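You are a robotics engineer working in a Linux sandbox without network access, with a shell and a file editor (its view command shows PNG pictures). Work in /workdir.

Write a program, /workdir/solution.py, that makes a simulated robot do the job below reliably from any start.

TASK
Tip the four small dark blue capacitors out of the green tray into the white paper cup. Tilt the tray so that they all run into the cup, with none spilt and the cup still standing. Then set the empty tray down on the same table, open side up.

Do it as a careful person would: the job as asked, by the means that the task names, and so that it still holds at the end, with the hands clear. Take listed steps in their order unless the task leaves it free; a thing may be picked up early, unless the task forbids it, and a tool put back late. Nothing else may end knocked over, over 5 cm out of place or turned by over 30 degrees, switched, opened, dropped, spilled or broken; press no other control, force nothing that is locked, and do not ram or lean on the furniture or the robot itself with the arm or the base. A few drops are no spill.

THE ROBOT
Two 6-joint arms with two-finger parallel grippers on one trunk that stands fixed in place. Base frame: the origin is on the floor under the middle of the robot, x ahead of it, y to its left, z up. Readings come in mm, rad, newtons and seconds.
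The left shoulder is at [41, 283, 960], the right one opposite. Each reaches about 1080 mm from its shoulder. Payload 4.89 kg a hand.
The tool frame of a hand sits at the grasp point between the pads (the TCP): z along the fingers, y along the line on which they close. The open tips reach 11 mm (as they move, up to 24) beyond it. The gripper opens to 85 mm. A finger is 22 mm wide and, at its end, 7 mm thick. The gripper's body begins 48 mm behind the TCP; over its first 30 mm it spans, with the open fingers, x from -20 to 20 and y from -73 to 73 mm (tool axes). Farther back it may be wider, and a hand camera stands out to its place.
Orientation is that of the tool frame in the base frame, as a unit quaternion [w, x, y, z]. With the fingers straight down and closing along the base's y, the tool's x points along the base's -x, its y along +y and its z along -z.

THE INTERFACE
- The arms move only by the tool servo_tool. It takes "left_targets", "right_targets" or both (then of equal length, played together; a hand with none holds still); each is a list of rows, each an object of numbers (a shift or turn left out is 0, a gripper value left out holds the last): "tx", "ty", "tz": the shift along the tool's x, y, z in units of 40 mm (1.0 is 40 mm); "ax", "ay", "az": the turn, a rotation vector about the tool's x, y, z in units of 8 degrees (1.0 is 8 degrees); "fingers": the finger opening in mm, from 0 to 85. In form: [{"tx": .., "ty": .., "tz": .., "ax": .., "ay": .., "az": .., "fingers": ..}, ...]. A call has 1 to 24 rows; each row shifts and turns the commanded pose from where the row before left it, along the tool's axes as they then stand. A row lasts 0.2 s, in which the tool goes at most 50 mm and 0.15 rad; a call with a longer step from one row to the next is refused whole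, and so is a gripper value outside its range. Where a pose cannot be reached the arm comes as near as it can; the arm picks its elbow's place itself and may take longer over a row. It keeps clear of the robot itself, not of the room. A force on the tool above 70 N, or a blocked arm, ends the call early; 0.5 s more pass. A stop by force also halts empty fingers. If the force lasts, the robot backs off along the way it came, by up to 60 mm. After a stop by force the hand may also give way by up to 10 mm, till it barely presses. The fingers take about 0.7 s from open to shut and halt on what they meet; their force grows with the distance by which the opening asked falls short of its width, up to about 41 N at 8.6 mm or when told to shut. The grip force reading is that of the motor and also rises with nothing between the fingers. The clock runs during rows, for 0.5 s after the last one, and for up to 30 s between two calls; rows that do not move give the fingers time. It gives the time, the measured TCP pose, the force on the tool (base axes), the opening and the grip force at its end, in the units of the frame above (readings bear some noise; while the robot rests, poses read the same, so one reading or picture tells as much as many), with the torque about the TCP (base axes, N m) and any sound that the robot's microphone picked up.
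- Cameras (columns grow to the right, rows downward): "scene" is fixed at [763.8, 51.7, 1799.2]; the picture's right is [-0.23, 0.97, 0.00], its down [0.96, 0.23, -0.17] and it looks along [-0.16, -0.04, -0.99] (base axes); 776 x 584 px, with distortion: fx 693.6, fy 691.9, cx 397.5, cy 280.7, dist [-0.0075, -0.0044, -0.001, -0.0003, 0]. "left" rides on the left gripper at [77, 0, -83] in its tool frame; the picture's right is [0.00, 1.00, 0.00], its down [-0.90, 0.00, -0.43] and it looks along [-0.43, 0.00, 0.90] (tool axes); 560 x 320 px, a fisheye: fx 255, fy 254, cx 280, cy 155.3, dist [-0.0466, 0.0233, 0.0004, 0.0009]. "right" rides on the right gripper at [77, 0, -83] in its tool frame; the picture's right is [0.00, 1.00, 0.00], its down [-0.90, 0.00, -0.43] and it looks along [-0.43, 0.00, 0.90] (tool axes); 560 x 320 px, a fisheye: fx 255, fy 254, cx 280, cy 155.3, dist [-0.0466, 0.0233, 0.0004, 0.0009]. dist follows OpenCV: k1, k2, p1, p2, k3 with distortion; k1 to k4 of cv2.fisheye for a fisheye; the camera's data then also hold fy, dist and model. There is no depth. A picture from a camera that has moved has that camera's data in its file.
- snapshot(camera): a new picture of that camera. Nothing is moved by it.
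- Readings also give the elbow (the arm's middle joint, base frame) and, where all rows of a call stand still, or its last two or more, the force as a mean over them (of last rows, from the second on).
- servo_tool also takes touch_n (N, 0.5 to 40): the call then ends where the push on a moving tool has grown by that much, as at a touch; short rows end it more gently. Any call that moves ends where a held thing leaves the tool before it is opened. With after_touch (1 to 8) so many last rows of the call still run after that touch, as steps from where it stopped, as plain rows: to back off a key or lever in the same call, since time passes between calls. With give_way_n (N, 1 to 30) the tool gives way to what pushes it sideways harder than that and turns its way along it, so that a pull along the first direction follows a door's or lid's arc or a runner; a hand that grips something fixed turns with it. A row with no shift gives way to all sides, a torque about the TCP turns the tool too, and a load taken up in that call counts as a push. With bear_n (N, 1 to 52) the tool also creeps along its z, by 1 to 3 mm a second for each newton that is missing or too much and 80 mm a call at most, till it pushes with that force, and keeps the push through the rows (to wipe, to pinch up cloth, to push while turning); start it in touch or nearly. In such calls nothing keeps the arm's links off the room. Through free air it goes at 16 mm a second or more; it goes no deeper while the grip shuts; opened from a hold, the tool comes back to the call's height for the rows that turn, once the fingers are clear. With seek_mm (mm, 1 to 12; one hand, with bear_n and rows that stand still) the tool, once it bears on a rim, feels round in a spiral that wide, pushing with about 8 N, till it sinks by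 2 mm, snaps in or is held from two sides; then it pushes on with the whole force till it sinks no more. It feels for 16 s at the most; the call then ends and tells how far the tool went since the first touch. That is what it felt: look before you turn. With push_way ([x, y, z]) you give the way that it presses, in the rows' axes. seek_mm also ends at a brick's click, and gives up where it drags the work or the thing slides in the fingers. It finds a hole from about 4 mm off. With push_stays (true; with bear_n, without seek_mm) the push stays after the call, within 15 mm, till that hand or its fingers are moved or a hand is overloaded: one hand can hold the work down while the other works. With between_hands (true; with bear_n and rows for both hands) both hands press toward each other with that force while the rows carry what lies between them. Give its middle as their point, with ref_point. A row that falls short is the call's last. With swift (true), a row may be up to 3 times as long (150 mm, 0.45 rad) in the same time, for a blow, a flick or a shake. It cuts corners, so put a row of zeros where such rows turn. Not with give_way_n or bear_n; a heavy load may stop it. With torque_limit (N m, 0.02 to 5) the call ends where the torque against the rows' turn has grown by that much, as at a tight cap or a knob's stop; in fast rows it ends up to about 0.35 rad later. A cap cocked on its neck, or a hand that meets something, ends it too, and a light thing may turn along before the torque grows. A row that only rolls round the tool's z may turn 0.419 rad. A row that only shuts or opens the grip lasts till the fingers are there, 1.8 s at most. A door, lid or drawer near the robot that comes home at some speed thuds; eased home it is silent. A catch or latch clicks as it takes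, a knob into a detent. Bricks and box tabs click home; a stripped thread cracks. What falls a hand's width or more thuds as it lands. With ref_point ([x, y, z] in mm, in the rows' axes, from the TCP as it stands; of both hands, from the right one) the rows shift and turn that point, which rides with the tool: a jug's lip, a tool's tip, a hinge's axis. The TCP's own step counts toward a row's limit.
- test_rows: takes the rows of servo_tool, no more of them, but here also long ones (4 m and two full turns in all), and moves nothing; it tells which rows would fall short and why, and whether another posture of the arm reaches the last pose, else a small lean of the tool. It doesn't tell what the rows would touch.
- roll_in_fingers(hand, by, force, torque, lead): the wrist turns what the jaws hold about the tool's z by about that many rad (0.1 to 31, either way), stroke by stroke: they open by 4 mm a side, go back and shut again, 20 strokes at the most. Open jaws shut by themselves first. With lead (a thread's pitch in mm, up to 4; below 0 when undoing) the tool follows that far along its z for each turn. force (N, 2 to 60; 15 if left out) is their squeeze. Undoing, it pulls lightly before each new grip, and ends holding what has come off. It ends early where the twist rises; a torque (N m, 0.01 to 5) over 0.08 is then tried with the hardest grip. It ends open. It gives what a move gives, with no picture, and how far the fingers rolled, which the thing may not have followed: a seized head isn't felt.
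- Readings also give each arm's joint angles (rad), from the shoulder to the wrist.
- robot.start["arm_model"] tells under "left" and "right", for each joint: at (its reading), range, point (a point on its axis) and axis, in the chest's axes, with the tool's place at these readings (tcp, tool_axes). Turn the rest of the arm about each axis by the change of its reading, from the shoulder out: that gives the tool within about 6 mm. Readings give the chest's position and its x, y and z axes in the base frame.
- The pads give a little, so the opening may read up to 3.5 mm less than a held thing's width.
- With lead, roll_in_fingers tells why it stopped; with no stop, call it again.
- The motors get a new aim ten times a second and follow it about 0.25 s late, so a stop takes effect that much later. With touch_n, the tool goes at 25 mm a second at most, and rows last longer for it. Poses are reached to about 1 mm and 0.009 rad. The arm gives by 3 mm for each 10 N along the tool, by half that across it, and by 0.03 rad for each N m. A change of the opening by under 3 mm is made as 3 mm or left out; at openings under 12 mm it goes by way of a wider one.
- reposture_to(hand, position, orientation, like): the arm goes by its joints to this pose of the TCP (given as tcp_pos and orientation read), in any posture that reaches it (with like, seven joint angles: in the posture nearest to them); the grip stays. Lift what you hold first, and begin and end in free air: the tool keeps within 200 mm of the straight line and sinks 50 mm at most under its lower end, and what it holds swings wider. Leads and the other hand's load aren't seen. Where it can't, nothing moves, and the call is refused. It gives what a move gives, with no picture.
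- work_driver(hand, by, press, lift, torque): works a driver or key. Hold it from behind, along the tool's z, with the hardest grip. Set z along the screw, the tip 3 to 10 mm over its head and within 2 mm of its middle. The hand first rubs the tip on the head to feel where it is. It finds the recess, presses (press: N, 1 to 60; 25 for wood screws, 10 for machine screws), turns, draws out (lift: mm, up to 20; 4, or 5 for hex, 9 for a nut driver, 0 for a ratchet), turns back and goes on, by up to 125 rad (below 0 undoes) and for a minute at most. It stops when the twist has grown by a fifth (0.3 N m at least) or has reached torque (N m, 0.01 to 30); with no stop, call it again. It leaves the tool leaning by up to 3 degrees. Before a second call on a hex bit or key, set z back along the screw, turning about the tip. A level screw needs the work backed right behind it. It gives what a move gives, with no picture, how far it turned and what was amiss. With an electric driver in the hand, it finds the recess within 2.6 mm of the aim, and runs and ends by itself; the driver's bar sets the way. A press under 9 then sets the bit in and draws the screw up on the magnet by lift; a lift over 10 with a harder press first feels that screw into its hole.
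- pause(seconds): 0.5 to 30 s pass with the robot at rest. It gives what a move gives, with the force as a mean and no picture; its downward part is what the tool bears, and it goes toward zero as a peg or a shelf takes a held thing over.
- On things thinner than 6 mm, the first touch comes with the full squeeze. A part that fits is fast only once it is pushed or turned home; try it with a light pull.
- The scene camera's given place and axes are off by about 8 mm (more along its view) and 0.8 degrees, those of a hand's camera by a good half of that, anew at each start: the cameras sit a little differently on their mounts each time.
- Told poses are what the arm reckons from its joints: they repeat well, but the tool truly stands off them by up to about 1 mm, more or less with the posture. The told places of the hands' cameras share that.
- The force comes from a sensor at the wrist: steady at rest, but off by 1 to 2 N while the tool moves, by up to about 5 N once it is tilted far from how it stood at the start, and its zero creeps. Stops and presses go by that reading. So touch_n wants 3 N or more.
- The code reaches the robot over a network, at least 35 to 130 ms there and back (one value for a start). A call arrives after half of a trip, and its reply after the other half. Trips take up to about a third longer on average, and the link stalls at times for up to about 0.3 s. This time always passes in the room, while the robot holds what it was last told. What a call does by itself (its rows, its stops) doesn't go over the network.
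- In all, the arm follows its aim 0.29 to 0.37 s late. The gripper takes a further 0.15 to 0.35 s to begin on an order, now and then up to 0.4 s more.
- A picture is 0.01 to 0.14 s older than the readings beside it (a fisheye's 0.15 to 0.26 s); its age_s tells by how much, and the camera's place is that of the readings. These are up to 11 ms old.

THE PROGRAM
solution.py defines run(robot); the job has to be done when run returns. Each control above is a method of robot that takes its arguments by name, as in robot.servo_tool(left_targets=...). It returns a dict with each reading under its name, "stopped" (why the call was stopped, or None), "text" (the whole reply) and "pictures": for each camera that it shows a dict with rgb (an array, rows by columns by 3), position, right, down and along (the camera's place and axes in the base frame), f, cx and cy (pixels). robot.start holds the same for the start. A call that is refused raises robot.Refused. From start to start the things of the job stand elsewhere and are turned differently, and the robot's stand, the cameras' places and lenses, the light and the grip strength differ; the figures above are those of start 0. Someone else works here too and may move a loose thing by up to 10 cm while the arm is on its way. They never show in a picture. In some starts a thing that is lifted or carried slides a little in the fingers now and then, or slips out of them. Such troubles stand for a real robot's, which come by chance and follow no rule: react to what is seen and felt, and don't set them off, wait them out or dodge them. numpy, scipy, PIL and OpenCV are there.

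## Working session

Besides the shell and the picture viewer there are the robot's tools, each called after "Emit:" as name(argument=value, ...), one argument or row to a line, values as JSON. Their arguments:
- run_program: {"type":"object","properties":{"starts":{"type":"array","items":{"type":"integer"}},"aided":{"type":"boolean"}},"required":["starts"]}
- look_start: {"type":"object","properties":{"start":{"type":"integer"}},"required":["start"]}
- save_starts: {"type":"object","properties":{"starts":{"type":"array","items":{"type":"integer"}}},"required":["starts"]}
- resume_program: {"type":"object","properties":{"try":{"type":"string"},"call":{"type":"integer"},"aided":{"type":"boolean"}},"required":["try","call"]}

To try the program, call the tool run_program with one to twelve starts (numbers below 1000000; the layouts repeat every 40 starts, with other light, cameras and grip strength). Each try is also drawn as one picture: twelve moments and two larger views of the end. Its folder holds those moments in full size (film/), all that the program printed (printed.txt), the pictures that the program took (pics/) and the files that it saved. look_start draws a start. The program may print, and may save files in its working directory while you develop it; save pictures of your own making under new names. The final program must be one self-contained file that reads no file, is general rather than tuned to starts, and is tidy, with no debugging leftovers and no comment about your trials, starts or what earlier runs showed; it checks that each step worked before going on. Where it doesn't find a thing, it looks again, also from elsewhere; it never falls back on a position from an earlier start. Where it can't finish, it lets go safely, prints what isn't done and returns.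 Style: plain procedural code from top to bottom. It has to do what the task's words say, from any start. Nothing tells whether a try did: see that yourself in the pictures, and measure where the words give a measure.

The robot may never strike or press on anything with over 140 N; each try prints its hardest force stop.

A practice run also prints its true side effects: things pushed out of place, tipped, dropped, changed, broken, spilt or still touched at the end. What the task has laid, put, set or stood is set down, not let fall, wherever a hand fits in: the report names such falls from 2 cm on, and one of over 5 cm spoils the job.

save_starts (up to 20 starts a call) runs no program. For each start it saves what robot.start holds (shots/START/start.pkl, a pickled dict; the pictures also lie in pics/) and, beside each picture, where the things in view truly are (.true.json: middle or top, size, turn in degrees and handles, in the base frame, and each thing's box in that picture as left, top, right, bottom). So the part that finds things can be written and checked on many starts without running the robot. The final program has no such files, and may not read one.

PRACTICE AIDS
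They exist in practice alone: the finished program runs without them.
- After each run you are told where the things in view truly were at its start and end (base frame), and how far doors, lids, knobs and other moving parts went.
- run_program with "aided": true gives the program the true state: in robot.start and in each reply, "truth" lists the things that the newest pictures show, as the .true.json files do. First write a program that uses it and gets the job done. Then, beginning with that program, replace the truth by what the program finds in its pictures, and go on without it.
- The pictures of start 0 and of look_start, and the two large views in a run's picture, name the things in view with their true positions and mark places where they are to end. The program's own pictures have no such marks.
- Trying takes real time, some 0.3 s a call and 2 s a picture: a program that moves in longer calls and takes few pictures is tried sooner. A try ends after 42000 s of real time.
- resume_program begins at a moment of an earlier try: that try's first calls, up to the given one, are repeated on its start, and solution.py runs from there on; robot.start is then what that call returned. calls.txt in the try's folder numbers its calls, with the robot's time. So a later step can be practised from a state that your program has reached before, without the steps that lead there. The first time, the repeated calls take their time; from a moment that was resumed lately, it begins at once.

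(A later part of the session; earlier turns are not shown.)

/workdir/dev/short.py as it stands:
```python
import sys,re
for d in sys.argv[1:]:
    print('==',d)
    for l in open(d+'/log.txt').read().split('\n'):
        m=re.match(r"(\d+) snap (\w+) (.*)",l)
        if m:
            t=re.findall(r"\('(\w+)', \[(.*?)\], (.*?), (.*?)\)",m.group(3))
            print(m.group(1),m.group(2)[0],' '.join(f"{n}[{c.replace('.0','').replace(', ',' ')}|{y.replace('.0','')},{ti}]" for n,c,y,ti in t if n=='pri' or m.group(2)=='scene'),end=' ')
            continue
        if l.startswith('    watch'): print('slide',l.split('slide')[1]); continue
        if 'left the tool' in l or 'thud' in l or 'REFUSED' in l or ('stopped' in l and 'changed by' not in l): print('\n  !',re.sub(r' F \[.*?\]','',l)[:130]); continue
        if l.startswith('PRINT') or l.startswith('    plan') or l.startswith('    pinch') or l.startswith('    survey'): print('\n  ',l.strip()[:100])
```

```bash
cd /workdir; python3 dev/short.py runs/017_start174 | cut -c1-240 | grep -v '^$'; grep "snap" runs/017_start174/log.txt | sed -E "s/^([0-9]+) snap (\w+).*\('pap', (\[[^]]*\]), ([^,]*), ([0-9]+).*/\1 \2 \3 \4 \5/" | cut -c1-60 | awk '{k=$3$4; if (k!=p) print; p=k}'
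```

```text
== runs/017_start174
3 s pri[760 120 755|-90,0] pap[779 -101 786|177,0] 
   survey load 468 strays []
   plan_trip ('left', True, np.float64(0.4), array([ 0. , 63.5, 30. ]), array([-90., -90., -90., -90., 
6 l pri[760 120 755|-90,0] 8 l pri[760 120 755|-90,0] 13 l pri[763 120 755|-90,0] 15 l pri[763 122 774|-90,0] slide  [ 0.5 -0.1  0.1] [-0.   0.  -0.2]
16 s pri[763 122 774|-90,0] pap[779 -101 786|177,0] 18 l pri[763 120 822|-86,30] slide  [ 1.4 -0.6 -0.4] [-0.5 -0.3 -0.1]
20 l pri[859 19 908|-79,30] slide  [ 1.4 -0.3  0. ] [-0.3 -0.4 -0.1]
22 l pri[809 -65 942|-59,84] slide  [ 1.8 -0.8  1.3] [-0.4 -0.5  0.1]
24 l pri[781 -31 942|-58,84] slide  [ 1.4 -0.8  0.8] [-0.4 -0.5  0.1]
26 l pri[758 -48 941|-42,100] slide  [ 1.6 -0.8  1. ] [-0.4 -0.5  0.1]
  ! 27 servo left 24 t 46.0 [718.3, -132.2, 957.9] w 2.8 30.9 thud, thud, thud, thud 
29 l pri[723 -74 930|-22,126] slide  [ 1.7 -0.9  0.6] [-0.4 -0.1 -0.1]
32 l pri[763 119 775|-90,0] slide  [0.1 0.2 0.2] [ 0.1  0.1 -0. ]
35 l pri[763 119 755|-90,0] slide  [ 0.5  0.  -0.1] [ 0.   0.  -0.1]
39 s pri[763 119 755|-90,0] pap[779 -100 786|178,0] 
   survey load 0 strays [[680.0, -70.0], [717.0, -104.0]]
   plan_pick ('right', np.float64(1.2), '[679.9 -69.9 768.2] [171.2 -22.5  37.9]')
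   plan_pick ('right', np.float64(1.7), '[ 705.7 -100.9  765.7] [156.3 -20.6  72.9]')
42 r pri[763 119 755|-90,0] 54 s pri[763 120 755|-90,0] pap[783 -167 786|177,0] 
   survey load 219 strays [[716.0, -104.0]]
   plan_pick ('right', np.float64(1.2), '[706.4 -98.1 765.7] [147.5 -39.5  68.8]')
57 r pri[763 120 755|-90,0] 69 s pri[763 120 755|-90,0] pap[783 -167 786|177,0] 
   survey load 431 strays []
   plan_trip ('right', True, np.float64(0.5), array([ 0. , 78.5, 30. ]), array([  0.,   0.,  -7.,  -7.,
72 r pri[763 120 755|-90,0] 74 r pri[763 120 755|-90,0] 79 r pri[763 122 755|-90,0] 81 r pri[765 123 774|-90,0] slide  [ 0.2  0.2 -0.2] [-0.   0.1 -0.2]
82 s pri[765 123 774|-90,0] pap[783 -167 786|177,0] 84 r pri[763 121 820|-109,30] slide  [-0.3  0.4  0. ] [ 0.   0.3 -0.1]
86 r pri[773 -24 906|-131,30] slide  [-1.   0.6  0.2] [0.1 0.5 0. ]
88 r pri[812 -128 938|163,84] slide  [-0.8  0.4 -0.7] [ 0.1  0.2 -0. ]
90 r pri[804 -153 940|147,100] slide  [-0.   0.4 -1.5] [-0.2  0.1 -0.2]
  ! 91 servo right 24 t 190.3 [815.6, -256.8, 969.3] w 2.8 31.3 thud, thud 
93 r pri[787 -193 928|128,125] slide  [-0.5  0.1 -1.5] [-0.   0.7 -0.2]
96 r pri[764 122 774|-90,1] slide  [ 0.1  0.1 -0.2] [-0.1  0.1 -0.1]
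99 r pri[764 122 755|-90,0] slide  [ 0.1  0.  -0.3] [-0.2  0.4 -0.1]
103 s pri[764 122 755|-90,0] pap[783 -167 786|176,0] 
   survey load 0 strays []
   PRINT Not done: capacitors were spilt, and only those in sight were picked up.
3 scene [779.0, -101.0, 786.0] 177.0 0
29 left [779.0, -100.0, 786.0] 178.0 0
54 scene [783.0, -167.0, 786.0] 177.0 0
```

View /workdir/runs/017_start174/film.png

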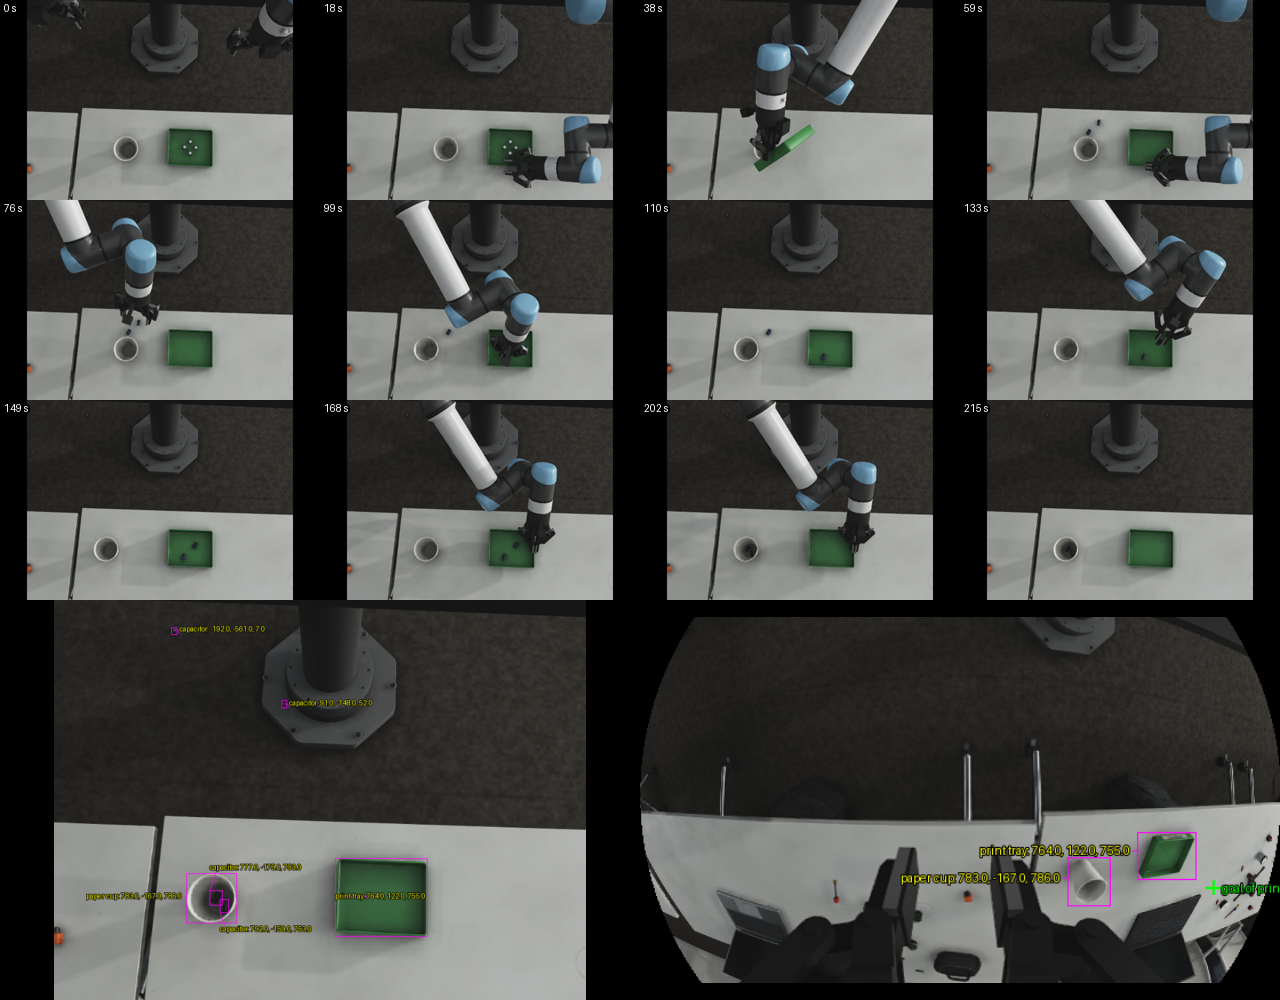

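```bash
cd /workdir && ls && wc -l dev/main.py solution.py && ls runs | tail -20 && cat runs/017_start174/log.txt | sed -n 1,90p | cut -c1-260
```

```text
dev
pics
runs
shots
solution.py
start0
  877 dev/main.py
  937 solution.py
 1814 total
015_start138
015_start139
015_start160
015_start161
015_start162
015_start86
016_start133
016_start139
016_start163
016_start164
016_start165
016_start166
016_start167
016_start168
016_start169
016_start170
016_start171
016_start172
017_start173
017_start174
1 repos left 0 t 1.7 [399.9, 479.8, 1200.3] F [0.7, -0.1, 0.1] w 85.2 0.1  
2 repos right 0 t 3.5 [399.7, -480.3, 1199.9] F [0.8, -0.3, 0.1] w 85.2 0.1  
3 snap scene [('pri', [760.0, 120.0, 755.0], -90.0, 0), ('pap', [779.0, -101.0, 786.0], 177.0, 0)] [[760, 100, 755], [760, 140, 755], [780, 120, 755], [740, 120, 755]]
    find_tray [750.1 114.3 741. ] [-0.  -0.  89.9]
    find_cup [ 768.2 -103.8  833. ]
    survey load 468 strays []
    plan_trip ('left', True, np.float64(0.4), array([ 0. , 63.5, 30. ]), array([-90., -90., -90., -90., -90., -90., -90., -83., -83., -83., -90., -98., -98., -98., -98., -98., -98.]))
4 repos left 0 t 8.4 [813.5, 113.8, 951.0] F [-1.2, -1.5, 1.3] w 85.2 0.1  
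5 servo left 5 t 10.2 [813.8, 114.5, 881.1] F [-1.3, -1.1, 0.7] w 32.5 0.2  
6 snap left [('pri', [760.0, 120.0, 755.0], -90.0, 0), ('pap', [779.0, -101.0, 786.0], 177.0, 0)] 
7 servo left 5 t 12.3 [825.6, 121.0, 821.0] F [-1.3, -1.3, 0.9] w 32.5 0.0  
8 snap left [('pri', [760.0, 120.0, 755.0], -90.0, 0), ('pap', [779.0, -101.0, 786.0], 177.0, 0)] 
    approach [762.7 121.6 741.4] [ -0.   -0.  -90.3]
9 servo left 10 t 15.2 [826.7, 121.4, 781.3] F [-1.1, -0.9, 0.8] w 32.5 0.0  
10 servo left 21 t 18.0 [826.2, 121.2, 766.8] F [-1.1, -1.1, 1.7] w 32.5 0.3  stopped in row 11 (left hand): the force on the tool changed by as much as was asked; the commanded pose now l
11 servo left 2 t 19.2 [826.3, 121.2, 768.7] F [-1.1, -1.0, 0.1] w 32.5 0.1  
12 servo left 4 t 20.9 [826.2, 121.3, 769.7] F [-1.1, -1.2, 0.1] w 2.8 30.8  
13 snap left [('pri', [763.0, 120.0, 755.0], -90.0, 0), ('pap', [779.0, -101.0, 786.0], 177.0, 0)] 
    calibrate table 739.3 scene [ 6.8 12.9 -1.6] shift [2.5 0.  1.8] pinch [-0.7 63.5 30. ]
14 servo left 4 t 22.7 [826.1, 123.0, 789.6] F [-1.2, -0.8, -1.0] w 2.8 30.8  
15 snap left [('pri', [763.0, 122.0, 774.0], -90.0, 0), ('pap', [779.0, -101.0, 786.0], 177.0, 0)] 
    watch centre [762.7 123.1 774.3] slide [ 0.5 -0.1  0.1] [-0.   0.  -0.2]
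16 snap scene [('pri', [763.0, 122.0, 774.0], -90.0, 0), ('pap', [779.0, -101.0, 786.0], 177.0, 0)] [[763, 102, 774], [763, 142, 774], [783, 122, 774], [743, 122, 774]]
    find_cup [780.8 -96.5 831.3]
17 servo left 15 t 26.9 [816.6, 111.9, 857.4] F [-0.5, -0.8, -1.2] w 2.8 31.2  
18 snap left [('pri', [763.0, 120.0, 822.0], -86.0, 30), ('pap', [779.0, -101.0, 786.0], 177.0, 0)] 
    watch centre [763.2 121.8 822.4] slide [ 1.4 -0.6 -0.4] [-0.5 -0.3 -0.1]
19 servo left 15 t 31.0 [913.4, 17.8, 944.1] F [0.0, -0.8, -0.8] w 2.8 31.1  
20 snap left [('pri', [859.0, 19.0, 908.0], -79.0, 30), ('pap', [779.0, -101.0, 786.0], 177.0, 0)] 
    watch centre [858.7  21.4 909.1] slide [ 1.4 -0.3  0. ] [-0.3 -0.4 -0.1]
    find_cup [777.7 -95.7 831.3]
    load_seen (1184, array([-14.8,   7.7, -16. ]))
21 servo left 18 t 35.7 [827.2, -106.4, 989.0] F [0.8, -1.5, -1.0] w 2.8 31.3  
22 snap left [('pri', [809.0, -65.0, 942.0], -59.0, 84), ('pap', [779.0, -101.0, 786.0], 177.0, 0)] 
    watch centre [809.3 -63.6 943.8] slide [ 1.8 -0.8  1.3] [-0.4 -0.5  0.1]
    find_cup [777.4 -96.8 831.3]
    load_seen (1300, array([-17.6,  10.5, -16. ]))
23 servo left 4 t 37.6 [799.7, -71.6, 989.3] F [0.8, -1.3, -1.2] w 2.8 31.0  
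24 snap left [('pri', [781.0, -31.0, 942.0], -58.0, 84), ('pap', [779.0, -101.0, 786.0], 177.0, 0)] 
    watch centre [781.3 -29.3 944. ] slide [ 1.4 -0.8  0.8] [-0.4 -0.5  0.1]
25 servo left 8 t 40.2 [766.2, -96.8, 983.8] F [0.7, -0.8, -1.6] w 2.8 30.5  
26 snap left [('pri', [758.0, -48.0, 941.0], -42.0, 100), ('pap', [779.0, -101.0, 786.0], 177.0, 0)] 
    watch centre [757.7 -46.9 943.5] slide [ 1.6 -0.8  1. ] [-0.4 -0.5  0.1]
27 servo left 24 t 46.0 [718.3, -132.2, 957.9] F [0.9, -0.9, -1.2] w 2.8 30.9 thud, thud, thud, thud 
28 servo left 1 t 47.0 [718.3, -132.2, 958.1] F [1.1, -0.9, -1.4] w 2.8 31.5  
29 snap left [('pri', [723.0, -74.0, 930.0], -22.0, 126), ('pap', [779.0, -100.0, 786.0], 178.0, 0)] 
    watch centre [721.5 -73.2 932.3] slide [ 1.7 -0.9  0.6] [-0.4 -0.1 -0.1]
    load_seen (0, '')
30 servo left 24 t 52.8 [867.8, 52.8, 945.0] F [-0.1, -1.2, -0.6] w 2.8 31.8  
31 servo left 18 t 57.2 [826.0, 120.2, 790.1] F [-1.2, -1.2, -0.4] w 2.8 31.3  
32 snap left [('pri', [763.0, 119.0, 775.0], -90.0, 0), ('pap', [779.0, -100.0, 786.0], 178.0, 0)] 
    watch centre [762.3 120.4 774.8] slide [0.1 0.2 0.2] [ 0.1  0.1 -0. ]
33 servo left 4 t 59.1 [825.8, 121.3, 777.2] F [-1.1, -1.1, -0.3] w 2.8 31.4  
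34 servo left 20 t 61.1 [826.4, 121.1, 769.7] F [-1.1, -1.1, 1.4] w 2.8 31.0  stopped in row 7 (left hand): the force on the tool changed by as much as was asked; the commanded pose now li
35 snap left [('pri', [763.0, 119.0, 755.0], -90.0, 0), ('pap', [779.0, -100.0, 786.0], 178.0, 0)] 
    watch centre [762.9 120.9 755. ] slide [ 0.5  0.  -0.1] [ 0.   0.  -0.1]
36 servo left 4 t 63.5 [826.4, 121.1, 769.7] F [-1.0, -1.0, 0.5] w 31.9 0.1  
37 servo left 11 t 66.5 [825.8, 120.9, 949.4] F [-0.9, -1.0, -0.3] w 31.9 0.0  
38 repos left 0 t 69.8 [399.9, 480.3, 1200.0] F [0.5, -0.1, -0.3] w 31.9 0.0  
39 snap scene [('pri', [763.0, 119.0, 755.0], -90.0, 0), ('pap', [779.0, -100.0, 786.0], 178.0, 0)] [[677, -70, 747], [-192, -561, 7], [713, -107, 747], [91, -148, 52]]
    find_tray [765.7 121.4 739.8] [-0.   0.  90.1]
    find_cup [781.7 -96.1 831.3]
    survey load 0 strays [[680.0, -70.0], [717.0, -104.0]]
    plan_pick ('right', np.float64(1.2), '[679.9 -69.9 768.2] [171.2 -22.5  37.9]')
    plan_pick ('right', np.float64(1.7), '[ 705.7 -100.9  765.7] [156.3 -20.6  72.9]')
40 repos right 0 t 73.9 [679.9, -69.9, 948.0] F [1.0, -0.3, -1.0] w 85.2 0.1  
41 servo right 5 t 75.7 [679.3, -69.4, 878.3] F [1.6, 0.3, -0.1] w 75.3 0.0  
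42 snap right [('pri', [763.0, 119.0, 755.0], -90.0, 0), ('pap', [779.0, -100.0, 786.0], 178.0, 0)] 
43 servo right 4 t 77.5 [670.7, -69.1, 878.4] F [1.1, -0.3, -1.1] w 44.3 0.1  
44 servo right 23 t 82.9 [670.0, -68.8, 778.3] F [1.5, 0.0, -0.4] w 44.0 0.0  
45 servo right 22 t 85.7 [670.1, -68.9, 764.2] F [1.2, -0.1, 0.2] w 44.3 0.1  stopped in row 11 (right hand): the force on the tool changed by as much as was asked; the commanded pose now 
46 servo right 2 t 86.8 [670.1, -68.8, 766.4] F [1.3, 0.2, -0.5] w 44.3 0.0  
47 servo right 4 t 89.1 [671.3, -68.7, 766.5] F [1.1, 0.2, -0.7] w 12.7 21.5  
48 servo right 18 t 93.5 [784.5, 101.6, 889.0] F [1.0, -0.5, -1.2] w 12.7 21.7  
49 servo right 24 t 99.1 [785.7, 101.2, 780.0] F [1.1, 0.3, -0.3] w 12.7 20.7  
50 servo right 20 t 101.5 [786.0, 101.4, 770.2] F [1.5, 0.7, 0.2] w 12.7 20.7  stopped in row 8 (right hand): the force on the tool changed by as much as was asked; the commanded pose now l
51 servo right 4 t 103.5 [786.0, 101.4, 770.3] F [1.3, 0.8, -0.7] w 24.8 0.1  
52 servo right 11 t 106.5 [786.2, 99.7, 949.6] F [1.0, 0.4, -0.9] w 24.8 0.1  
53 repos right 0 t 109.5 [399.6, -479.9, 1199.7] F [0.2, 0.1, 0.4] w 24.8 0.0  
54 snap scene [('pri', [763.0, 120.0, 755.0], -90.0, 0), ('pap', [783.0, -167.0, 786.0], 177.0, 0)] [[794, 99, 751], [-192, -561, 7], [713, -107, 747], [91, -148, 52]]
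    find_tray [765.8 121.6 739.1] [-0.  -0.  90.1]
    find_cup [ 785.1 -161.4  831.3]
    survey load 219 strays [[716.0, -104.0]]
    plan_pick ('right', np.float64(1.2), '[706.4 -98.1 765.7] [147.5 -39.5  68.8]')
55 repos right 0 t 113.4 [706.5, -97.8, 945.6] F [1.8, 0.6, -0.6] w 24.8 0.0  
56 servo right 5 t 115.2 [706.7, -98.4, 875.8] F [1.2, 0.5, -1.2] w 75.3 0.1  
57 snap right [('pri', [763.0, 120.0, 755.0], -90.0, 0), ('pap', [783.0, -167.0, 786.0], 177.0, 0)] 
58 servo right 4 t 117.0 [698.4, -95.4, 876.0] F [1.7, 0.3, -1.4] w 44.3 0.0  
59 servo right 23 t 122.4 [697.6, -95.4, 774.8] F [1.4, 0.7, -0.5] w 44.3 0.1  
60 servo right 21 t 124.9 [698.0, -95.3, 762.0] F [2.3, 0.6, -0.1] w 44.3 0.1  stopped in row 9 (right hand): the force on the tool changed by as much as was asked; the commanded pose now l
```

```bash
cd /workdir && cat dev/main.py | sed -n 1,460p
```

```text
"""Tip the capacitors out of the green tray into the paper cup, then set the tray down.

One hand pinches a wall of the tray, tilts it until the capacitors have gathered in the
opposite corner, and pours them over that corner. The camera on that hand watches the
tray, its contents and the cup. Lengths are in mm, poses are 4 x 4 matrices. The tray's
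frame lies in the middle of its underside; the cup's place is the middle of its rim.
"""
from itertools import product
from types import SimpleNamespace

import cv2
import numpy as np
from scipy.optimize import least_squares
from scipy.spatial import ConvexHull
from scipy.spatial.transform import Rotation

X, Y, Z = np.eye(3)
HANDS = {"left": 1, "right": -1}
FIXED_JOINT = 2

TRAY_HALF, TRAY_HEIGHT, WALL, FLOOR = np.array([80.0, 65.0]), 30.0, 3.0, 4.0
CUP_RADIUS, CUP_HEIGHT = 38.0, 92.0

TIP_LENGTH, TIP_HALF_WIDTH = 24.0, 11.0
LEAN, PINCH_HEIGHT, OPENING = np.radians(50), 30.0, 32.0
TIP_CLEARANCE = 2.5
HOVER = 180.0
ATTEMPTS = 20

# A stage of a trip: the tray's tilt in degrees, the share of the way to the goal, how far
# it stays behind the goal, and the height of its lowest point over the table.
POUR_STAGES = ([(tilt, 0, 0, 20) for tilt in (0, 15, 30)] + [(30, 0, 0, 50), (30, 0, 0, 80)]
               + [(30, share, 45, CUP_HEIGHT + 15) for share in (0.1, 0.4, 0.7, 1)]
               + [(tilt, 1, 18, CUP_HEIGHT + 11) for tilt in (36, 48, 60, 72, 84, 100, 113, 126)])
LIFTED, GATHERED, BEFORE_CUP, OVER_CUP, BRINK, TIPPED = 0, 2, 8, 13, 14, 16
LEVEL_STAGES = [(0, share, 0, 30) for share in np.linspace(0, 1, 5)]


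class Trouble(Exception):
    """A step did not work out."""


# ---------------------------------------------------------------- geometry

def dot(a, b):
    return (a * b).sum(-1)


def length(v):
    return np.linalg.norm(v, axis=-1)


def unit(v):
    return v / np.maximum(length(v), 1e-9)[..., None]


def joined(patches):
    return np.vstack([np.zeros((0, 3)), *patches])


def wrap(radians):
    return (radians + np.pi) % (2 * np.pi) - np.pi


def angle(a, b, axis):
    """The turn about the axis that takes a to b."""
    return np.arctan2(dot(np.cross(a, b), axis), dot(a, b) - dot(a, axis) * dot(b, axis))


def turn(vector):
    return Rotation.from_rotvec(vector).as_matrix()


def frame(rotation=np.eye(3), position=np.zeros(3)):
    pose = np.zeros(np.broadcast_shapes(rotation.shape[:-2], np.shape(position)[:-1]) + (4, 4))
    pose[..., :3, :3], pose[..., :3, 3], pose[..., 3, 3] = rotation, position, 1
    return pose


def place(pose, points):
    return points @ np.swapaxes(pose[..., :3, :3], -1, -2) + pose[..., None, :3, 3]


def raised(pose, height):
    return frame(position=Z * height) @ pose


def spin_between(a, b):
    """The rotation vector, in the axes of pose a, that turns it to pose b."""
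    return Rotation.from_matrix(a[:3, :3].T @ b[:3, :3]).as_rotvec()


def apart(a, b):
    """How far two poses differ, a turn counting as the arc that it makes at 100 mm."""
    return np.hypot(length(a[:3, 3] - b[:3, 3]), 100 * length(spin_between(a, b)))


def heading_of(pose):
    return np.arctan2(pose[1, 0], pose[0, 0])


def leaning_tool(lean, position):
    """A tool with its camera on top, leaning from straight down toward x."""
    return frame(turn(-Y * lean) @ np.diag([1.0, -1.0, -1.0]), position)


def ring(count):
    angles = np.arange(count) * 2 * np.pi / count
    return np.c_[np.cos(angles), np.sin(angles), np.zeros(count)]


def grid(centre, reach, pitch):
    steps = np.arange(-reach, reach + pitch / 2, pitch)
    return centre + steps[:, None, None] * X + steps[None, :, None] * Y


def in_line(eye, points, height):
    """Where the lines of sight from the eye to the points pass that height."""
    return eye + (points - eye) * (height - eye[2]) / (points[..., 2:] - eye[2])


def tray_corners(half):
    """Points round the tray's rounded corners, at its foot and at its rim."""
    bend = 5.0
    centres = np.array([[1, 1], [-1, 1], [-1, -1], [1, -1]]) * (half - bend)
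    return np.array([[*(centre + bend * ring(12)[(3 * quarter + i) % 12, :2]), z]
                     for quarter, centre in enumerate(centres) for i in range(4)
                     for z in (0, TRAY_HEIGHT)])


# ---------------------------------------------------------------- pictures

def camera_axes(pic):
    return np.array([pic["right"], pic["down"], pic["along"]])


def is_fisheye(pic):
    return pic.get("model") == "fisheye"


def pixels_of(pic, points):
    local, k = (points - pic["position"]) @ camera_axes(pic).T, pic["dist"]
    if is_fisheye(pic):
        off = np.arctan2(length(local[..., :2]), local[..., 2])
        flat = unit(local[..., :2]) * (off * np.polyval([*k[::-1], 1], off ** 2))[..., None]
    else:
        flat, skew = local[..., :2] / np.maximum(local[..., 2:], 1), np.array([k[3], k[2]])
        square = np.minimum(dot(flat, flat), 1)[..., None]
        radial = np.polyval([k[4], k[1], k[0], 1], square)
        flat = flat * (radial + 2 * dot(flat, skew)[..., None]) + square * skew
    return flat * [pic["f"], pic["fy"]] + [pic["cx"], pic["cy"]]


def rays_of(pic, pixels):
    matrix = np.array([[pic["f"], 0, pic["cx"]], [0, pic["fy"], pic["cy"]], [0, 0, 1]])
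    lens = cv2.fisheye if is_fisheye(pic) else cv2
    flat = lens.undistortPoints(pixels.astype(float)[:, None], matrix, np.array(pic["dist"], float))
    return unit(np.c_[flat[:, 0], np.ones(len(flat))] @ camera_axes(pic))


def sample(image, pic, points):
    """What the image shows at a sheet of points; not a number outside the picture."""
    pixels = pixels_of(pic, points).astype(np.float32)
    return cv2.remap(image.astype(np.float32), pixels[..., 0], pixels[..., 1], cv2.INTER_LINEAR,
                     borderValue=np.nan)


def balanced(pic):
    """The picture, smoothed and freed of its colour cast."""
    rgb = cv2.GaussianBlur(pic["rgb"].astype(np.float32), (0, 0), 0.9) + 1
    lit = rgb[rgb.min(2) > min(10, rgb.min(2).mean() / 2)]
    return rgb * np.median(lit[:, 1:2] / lit, axis=0)


def greenness(rgb):
    return (rgb[..., 1] - np.maximum(rgb[..., 0], rgb[..., 2])) / np.maximum(rgb[..., 1], 25)


def green_mask(pic):
    rgb, box = balanced(pic), np.ones((5, 5))
    core = cv2.morphologyEx(np.uint8(greenness(rgb) > 0.14), cv2.MORPH_OPEN, np.ones((3, 3)))
    excess = rgb[..., 1] - (rgb[..., 0] + rgb[..., 2]) / 2
    fringe = (cv2.dilate(core, box) > 0) & (excess > 0.5 * cv2.dilate(excess, box))
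    return np.uint8(fringe | (cv2.erode(core, box) > 0))


def brightness(pic):
    """Log brightness; not a number where the picture is black or shows the tray."""
    grey = cv2.GaussianBlur(pic["rgb"].astype(np.float32).mean(2), (0, 0), 0.7)
    blind = cv2.dilate(np.uint8(grey < 6) | green_mask(pic), np.ones((5, 5)))
    return np.where(blind > 0, np.nan, np.log(grey + 5))


def outside_by(pic, rays, directions):
    """Pixels by which each ray passes outside the convex cone round the given directions."""
    ahead = unit(unit(directions).mean(0))
    right = unit(np.cross(pic["down"], ahead))
    flat = directions @ np.c_[right, np.cross(ahead, right)] / (directions @ ahead)[:, None]
    hull = directions[ConvexHull(flat).vertices]
    return (rays @ unit(np.cross(np.roll(hull, -1, 0), hull)).T).max(1) * pic["f"]


def green_outline(pic):
    """Rays along the outer edge of the largest green thing, which a finger may cut in two."""
    _, labels, stats, _ = cv2.connectedComponentsWithStats(green_mask(pic))
    areas = np.r_[0, stats[1:, cv2.CC_STAT_AREA]]
    if areas.max() < 600:
        return None
    beside = labels[cv2.dilate(np.uint8(labels == areas.argmax()), np.ones((61, 61))) > 0]
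    patches = np.isin(labels, beside[areas[beside] > 0.2 * areas.max()])
    contours, _ = cv2.findContours(np.uint8(patches), cv2.RETR_EXTERNAL, cv2.CHAIN_APPROX_NONE)
    edge = np.vstack(contours)[:, 0]
    rays = rays_of(pic, edge)
    framed = np.all((edge > 2) & (edge < np.array(labels.shape[::-1]) - 3), axis=1)
    right, down, along = camera_axes(pic) @ rays.T
    on_hand = is_fisheye(pic) & (down > 0.35 * along) & (np.abs(right) < 0.9 * along)
    rays = rays[framed & ~on_hand & (outside_by(pic, rays, rays) > -1.5)]
    return rays[::max(1, len(rays) // 150)] if len(rays) > 60 else None


def fit_tray(pic, guess, half, slack, pivot=np.zeros(3)):
    """The tray's pose from its outline, or None. Slack: its likely shifts and turns (degrees)."""
    rays, corners = green_outline(pic), tray_corners(half)
    if rays is None:
        return None

    def posed(change):
        rotation = turn(np.radians(change[3:]))
        return guess @ frame(rotation, change[:3] + pivot - rotation @ pivot)

    def misses(change):
        return outside_by(pic, rays, place(posed(change), corners) - pic["position"]) + 0.5

    def residuals(change, soft):
        miss = misses(change)
        return np.r_[0.3 * miss / (1 + (miss / soft) ** 2) ** 0.25, change / slack]

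    change = np.zeros(6)
    for soft in (5.0, 1.0):
        change = least_squares(residuals, change, args=(soft,), max_nfev=40).x
    miss = misses(change)
    return posed(change) if np.mean(np.abs(miss) < 1.5) > 0.65 and np.mean(miss > 2) < 0.1 else None


def find_tray(pic):
    """The pose of a tray that lies level in full view, or None. Its size tells its distance."""
    rays = green_outline(pic)
    if rays is None or rays[:, 2].max() > -0.3:
        return None
    middle, size, degrees = cv2.minAreaRect(np.float32(-500 * rays[:, :2] / rays[:, 2:]))
    if not 1.05 < max(size) / max(min(size), 1) < 1.45:
        return None
    rim = pic["position"] + np.array([*middle, -500]) * 2 * TRAY_HALF.sum() / sum(size)
    guess = frame(turn(Z * np.radians(degrees + 90 * (size[0] < size[1]))), rim - Z * TRAY_HEIGHT)
    return fit_tray(pic, guess, TRAY_HALF, [50, 50, 200, 0.5, 0.5, 20])


def fit_rim(pic, light, middle):
    """The middle of the circle of steepest brightening about a place, and how round that is."""
    ways, radii = ring(72), np.arange(CUP_RADIUS - 9, CUP_RADIUS + 7, 0.5)
    rise = np.diff(sample(light, pic, middle + ways[:, None] * radii[:, None]), axis=1)
    clear = np.isfinite(rise).all(1)
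    if clear.sum() < 30:
        return middle, 0
    edge = ways[clear, :2] * (radii[rise[clear].argmax(1), None] + 0.25)
    fit = least_squares(lambda c: np.r_[length(edge - c[:2]) - c[2], c[2] - CUP_RADIUS + 2],
                        [0, 0, CUP_RADIUS - 2], loss="cauchy")
    return middle + [*fit.x[:2], 0], np.mean(np.abs(fit.fun) < 2)


def find_cup(pic, near, reach, least=0.77):
    """The middle of a light rim round a darker hollow, level with near, or None."""
    light, pitch, border = brightness(pic), 1.5, 40
    spots = grid(near, reach + border * pitch, pitch)
    flat = sample(light, pic, spots)

    def around(offset):
        return np.roll(flat, -np.round(offset[:2] / pitch).astype(int), (0, 1))

    edged, hollow, seen = np.zeros((3,) + flat.shape, np.float32)
    for way in ring(24):
        rim = np.maximum(around(way * CUP_RADIUS), around(way * (CUP_RADIUS + 4)))
        step = rim - around(way * (CUP_RADIUS - 6))
        depth = around(way * (CUP_RADIUS + 9)) - around(way * 15)
        edged += np.nan_to_num(np.clip(step / 0.2, -1, 1))
        hollow += np.nan_to_num(np.clip(depth / 0.3, -1, 1))
        seen += np.isfinite(step)
    inner = np.s_[border:-border, border:-border]
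    score = np.where(seen >= 14, np.minimum(edged, 1.5 * hollow) / (seen + 3), 0)[inner]
    spots, found = spots[inner], []
    for _ in range(8):
        best = np.unravel_index(score.argmax(), score.shape)
        middle, roundness = fit_rim(pic, light, spots[best])
        found.append(((score[best] + roundness) / 2, middle))
        score[length(spots - spots[best]) < 5] = 0
    likeness, middle = max(found, key=lambda pair: pair[0])
    return middle if likeness > least else None


def patches_of(spots, chosen, grain):
    """The chosen spots of a sheet, in connected patches that are at least grain spots wide."""
    disc = cv2.getStructuringElement(cv2.MORPH_ELLIPSE, (grain, grain))
    cleaned = cv2.morphologyEx(np.uint8(chosen), cv2.MORPH_OPEN, disc)
    count, labels = cv2.connectedComponents(cleaned)
    return [spots[labels == label] for label in range(1, count)]


def contents(pic, tray, half):
    """Patches of spots, in the tray's frame, at which something else shows inside the tray."""
    spots, eye = grid(Z * 14, 100, 1.0), place(np.linalg.inv(tray), np.array([pic["position"]]))[0]
    foreign = sample(greenness(balanced(pic)), pic, place(tray, spots)) < 0.05
    foreign &= np.all(np.abs(in_line(eye, spots, TRAY_HEIGHT)[..., :2]) < half - WALL, axis=-1)
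    return patches_of(spots, foreign, 7)


def strays(pic, cup, near, reach, before=None):
    """Patches of spots on the table at which something small and dark lies, and did not before."""
    spots = grid(np.array([*near[:2], cup[2] - CUP_HEIGHT + 6]), reach, 1.5)
    light = sample(brightness(pic), pic, spots)
    ground = cv2.morphologyEx(np.nan_to_num(light), cv2.MORPH_CLOSE, np.ones((31, 31)))
    if before is not None:
        earlier = sample(brightness(before), pic, spots)
        ground = np.fmin(ground, earlier - np.nanmedian(earlier - light))
    outside_cup = length(in_line(pic["position"], spots, cup[2]) - cup) > CUP_RADIUS + 2
    return [patch for patch in patches_of(spots, (light < ground - 0.6) & outside_cup, 5)
            if len(patch) > 30 and np.ptp(patch, axis=0).max() < 60]


# ---------------------------------------------------------------- planning

def arm_model(start, hand):
    """The arm's six moving joints and its tool, in the base frame."""
    model = start["arm_model"][hand]
    axes, origin = np.array(start["chest axes"]), np.array(start["chest position"])
    at, limits, point, axis = (np.delete(model[key], FIXED_JOINT, axis=0)
                               for key in ("at", "range", "point", "axis"))
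    tool = frame((model["tool_axes"] @ axes).T, model["tcp"] @ axes + origin)
    return SimpleNamespace(at=at, limits=limits, tool=tool,
                           point=point @ axes + origin, axis=unit(axis @ axes))


def posture(arm, tools):
    """Joint angles (elbow up) for the tool poses, and balls that enclose forearm and hand."""
    point, axis, at = arm.point, arm.axis, arm.at
    x, _, z, tcp = np.moveaxis(tools[..., :3, :], -1, 0)
    x0, _, z0, tcp0 = arm.tool[:3].T
    hand_length = dot(tcp0 - point[4], z0)
    wrist0, wrist = tcp0 - hand_length * z0, tcp - hand_length * z
    out = (wrist - point[0]) * [1, 1, 0]
    sine = np.clip(dot(wrist0 - point[0], axis[1]) / length(out), -1, 1)[..., None]
    across = sine * unit(out) + np.sqrt(1 - sine ** 2) * np.cross(Z, unit(out))
    ahead, ahead0 = np.cross(across, Z), np.cross(axis[1], Z)
    fifth = unit(np.cross(across, z)) * np.sign(dot(np.cross(axis[1], z0), axis[4]))
    knuckle = wrist - fifth * dot(wrist0 - point[3], axis[4])
    upper, fore = (np.hypot(dot(link, ahead0), link[2]) for link in np.diff(point[1:4], axis=0))
    far, high = dot(knuckle - point[0], ahead), knuckle[..., 2] - point[0, 2]
    cosine = (far ** 2 + high ** 2 - upper ** 2 - fore ** 2) / (2 * upper * fore)
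    bend = np.arccos(np.clip(cosine, -1, 1))
    lift = np.arctan2(far, high) - np.arctan2(fore * np.sin(bend), upper + fore * np.cos(bend))
    pitch = angle(ahead, fifth, across) - angle(ahead0, axis[4], axis[1])
    joints = np.stack([
        at[0] + angle(axis[1], across, axis[0]), lift, bend,
        at[3] + lift - at[1] + bend - at[2] - pitch,
        at[4] + angle(across, z, fifth) - angle(axis[1], z0, axis[4]),
        at[5] + angle(fifth, x, z * dot(axis[5], z0)) - angle(axis[4], x0, axis[5])], -1)
    elbow = point[0] + upper * (np.sin(lift)[..., None] * ahead + np.cos(lift)[..., None] * Z)
    side = knuckle - across * dot(wrist0 - point[3], axis[1])
    centres = np.stack([(side + elbow) / 2, side, knuckle, wrist, tcp - 150 * z, tcp - 90 * z,
                        tcp + 77 * x - 83 * z], -2)
    middle = arm.limits.mean(1)
    return middle + wrap(joints - middle), centres, np.array([55, 65, 60, 55, 45, 45, 35])


def cup_gap(points, cup):
    beside, above = length((points - cup)[..., :2]) - CUP_RADIUS, points[..., 2] - cup[2]
    return np.hypot(np.maximum(beside, 0), np.maximum(above, 0))


def penalty(*margins):
    """Nothing for margins above 1, rising as they shrink, and infinite once one is used up."""
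    margins = np.stack(margins)
    return np.where(margins.min(0) > 0, (np.maximum(1 - margins, 0) ** 2).sum(0), np.inf)


def arm_strain(job, hand, tools):
    """The cost of these tool poses for the joints and for nearness to table and cup; the joints."""
    arm = job.arms[hand]
    joints, centres, radii = posture(arm, tools)
    room = np.minimum(joints - arm.limits[:, 0], arm.limits[:, 1] - joints).min(-1)
    gap = (np.minimum(centres[..., 2] - job.table, cup_gap(centres, job.cup)) - radii).min(-1)
    return penalty((room - 0.06) / 0.3, (joints[..., 2] - 0.25) / 0.65,
                   (np.sin(joints[..., 4]) - 0.25) / 0.45, (gap - 10) / 50), joints


def strain(job, trip, trays):
    """The same for holding the tray at these poses, with its own nearness to the cup."""
    foot = tray_corners(trip.half)[2::8]
    edges = np.linspace(foot, np.roll(foot, 1, 0), 6).reshape(-1, 3)
    gap = cup_gap(place(trays, np.r_[edges, edges + Z * TRAY_HEIGHT]), job.cup).min(-1)
    cost, joints = arm_strain(job, trip.hand, trays @ trip.tool)
    return cost + penalty((gap - 2) / 8), joints


def stage_pose(job, trip, stage, heading):
    """The tray's pose at a stage of its trip, for one heading or for many."""
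    tilt, share, back, height = stage
    swing = turn(np.multiply.outer(heading, Z))
    rotation = swing @ turn(np.cross(Z, trip.way) * np.radians(tilt))
    at_rest = trip.rest[:3, 3] - rotation @ Z * TRAY_HEIGHT / 2
    at_goal = trip.goal - back * swing @ trip.way - rotation @ trip.lip
    position = (1 - share) * at_rest + share * at_goal
    lowest = place(frame(rotation), tray_corners(trip.half))[..., 2].min(-1)
    position[..., 2] = job.table + height - lowest
    return frame(rotation, position)


def askew(job, turned_by=0.0):
    """The sine of the angle between the tray's heading and the one it had at first."""
    return np.sin(heading_of(job.tray) + turned_by - heading_of(job.home))


def route(job, trip):
    """The easiest run of the tray's headings through the stages of the trip, and its cost."""
    turns = np.radians(np.arange(0, 360, 7.5))
    headings, swing = heading_of(trip.rest) + turns, np.abs(wrap(turns[:, None] - turns))
    total, last = strain(job, trip, np.stack([raised(trip.rest, h) for h in (HOVER, 50, 0)]))
    total, last, choices = np.where(turns == 0, total.sum(), np.inf), last[-1], []
    for index, stage in enumerate(trip.stages):
        if np.isinf(total.min()):
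            return None, np.inf
        cost, joints = strain(job, trip, stage_pose(job, trip, stage, headings))
        step = np.abs(joints[:, None] - last).max(-1)
        limit = np.radians(1 if index == 0 else 16 if stage[0] > 85 else 31)
        effort = 0.3 * (step ** 2 + (swing / limit) ** 2)
        options = np.where((step < 1) & (swing < limit), total + effort, np.inf)
        choices.append(options.argmin(1))
        total, last = options.min(1) + cost, joints
    if not trip.pouring:
        total = total + 30 * askew(job, turns) ** 2
    picks = [total.argmin()]
    for choice in choices[:0:-1]:
        picks.append(choice[picks[-1]])
    return headings[picks[::-1]], total.min()


def cheapest(plans):
    possible = (plan for plan in plans if plan and plan.cost < np.inf)
    return min(possible, key=lambda plan: plan.cost, default=None)


def plan_trip(job, stages, goal):
    """The best way to take the tray and bring it to the goal, or None."""
    trips = []
    for hand, quarter, side, offset in product(HANDS, range(4), (1, -1), (0, -25, 25)):
        half, rest = np.roll(TRAY_HALF, quarter), job.tray @ frame(turn(Z * quarter * np.pi / 2))
        tool = leaning_tool(LEAN, [offset, side * (half[1] - WALL / 2), PINCH_HEIGHT])
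        from_tips = place(np.linalg.inv(rest), job.load)[:, :2] - (tool[:2, 3] + [8, 0])
        crowded = np.all(np.abs(from_tips) < [24, 28], axis=1).any()
        trip = SimpleNamespace(hand=hand, half=half, rest=rest, tool=tool, way=unit(X - side * Y),
                               stages=stages, goal=goal, pouring=stages is POUR_STAGES)
```

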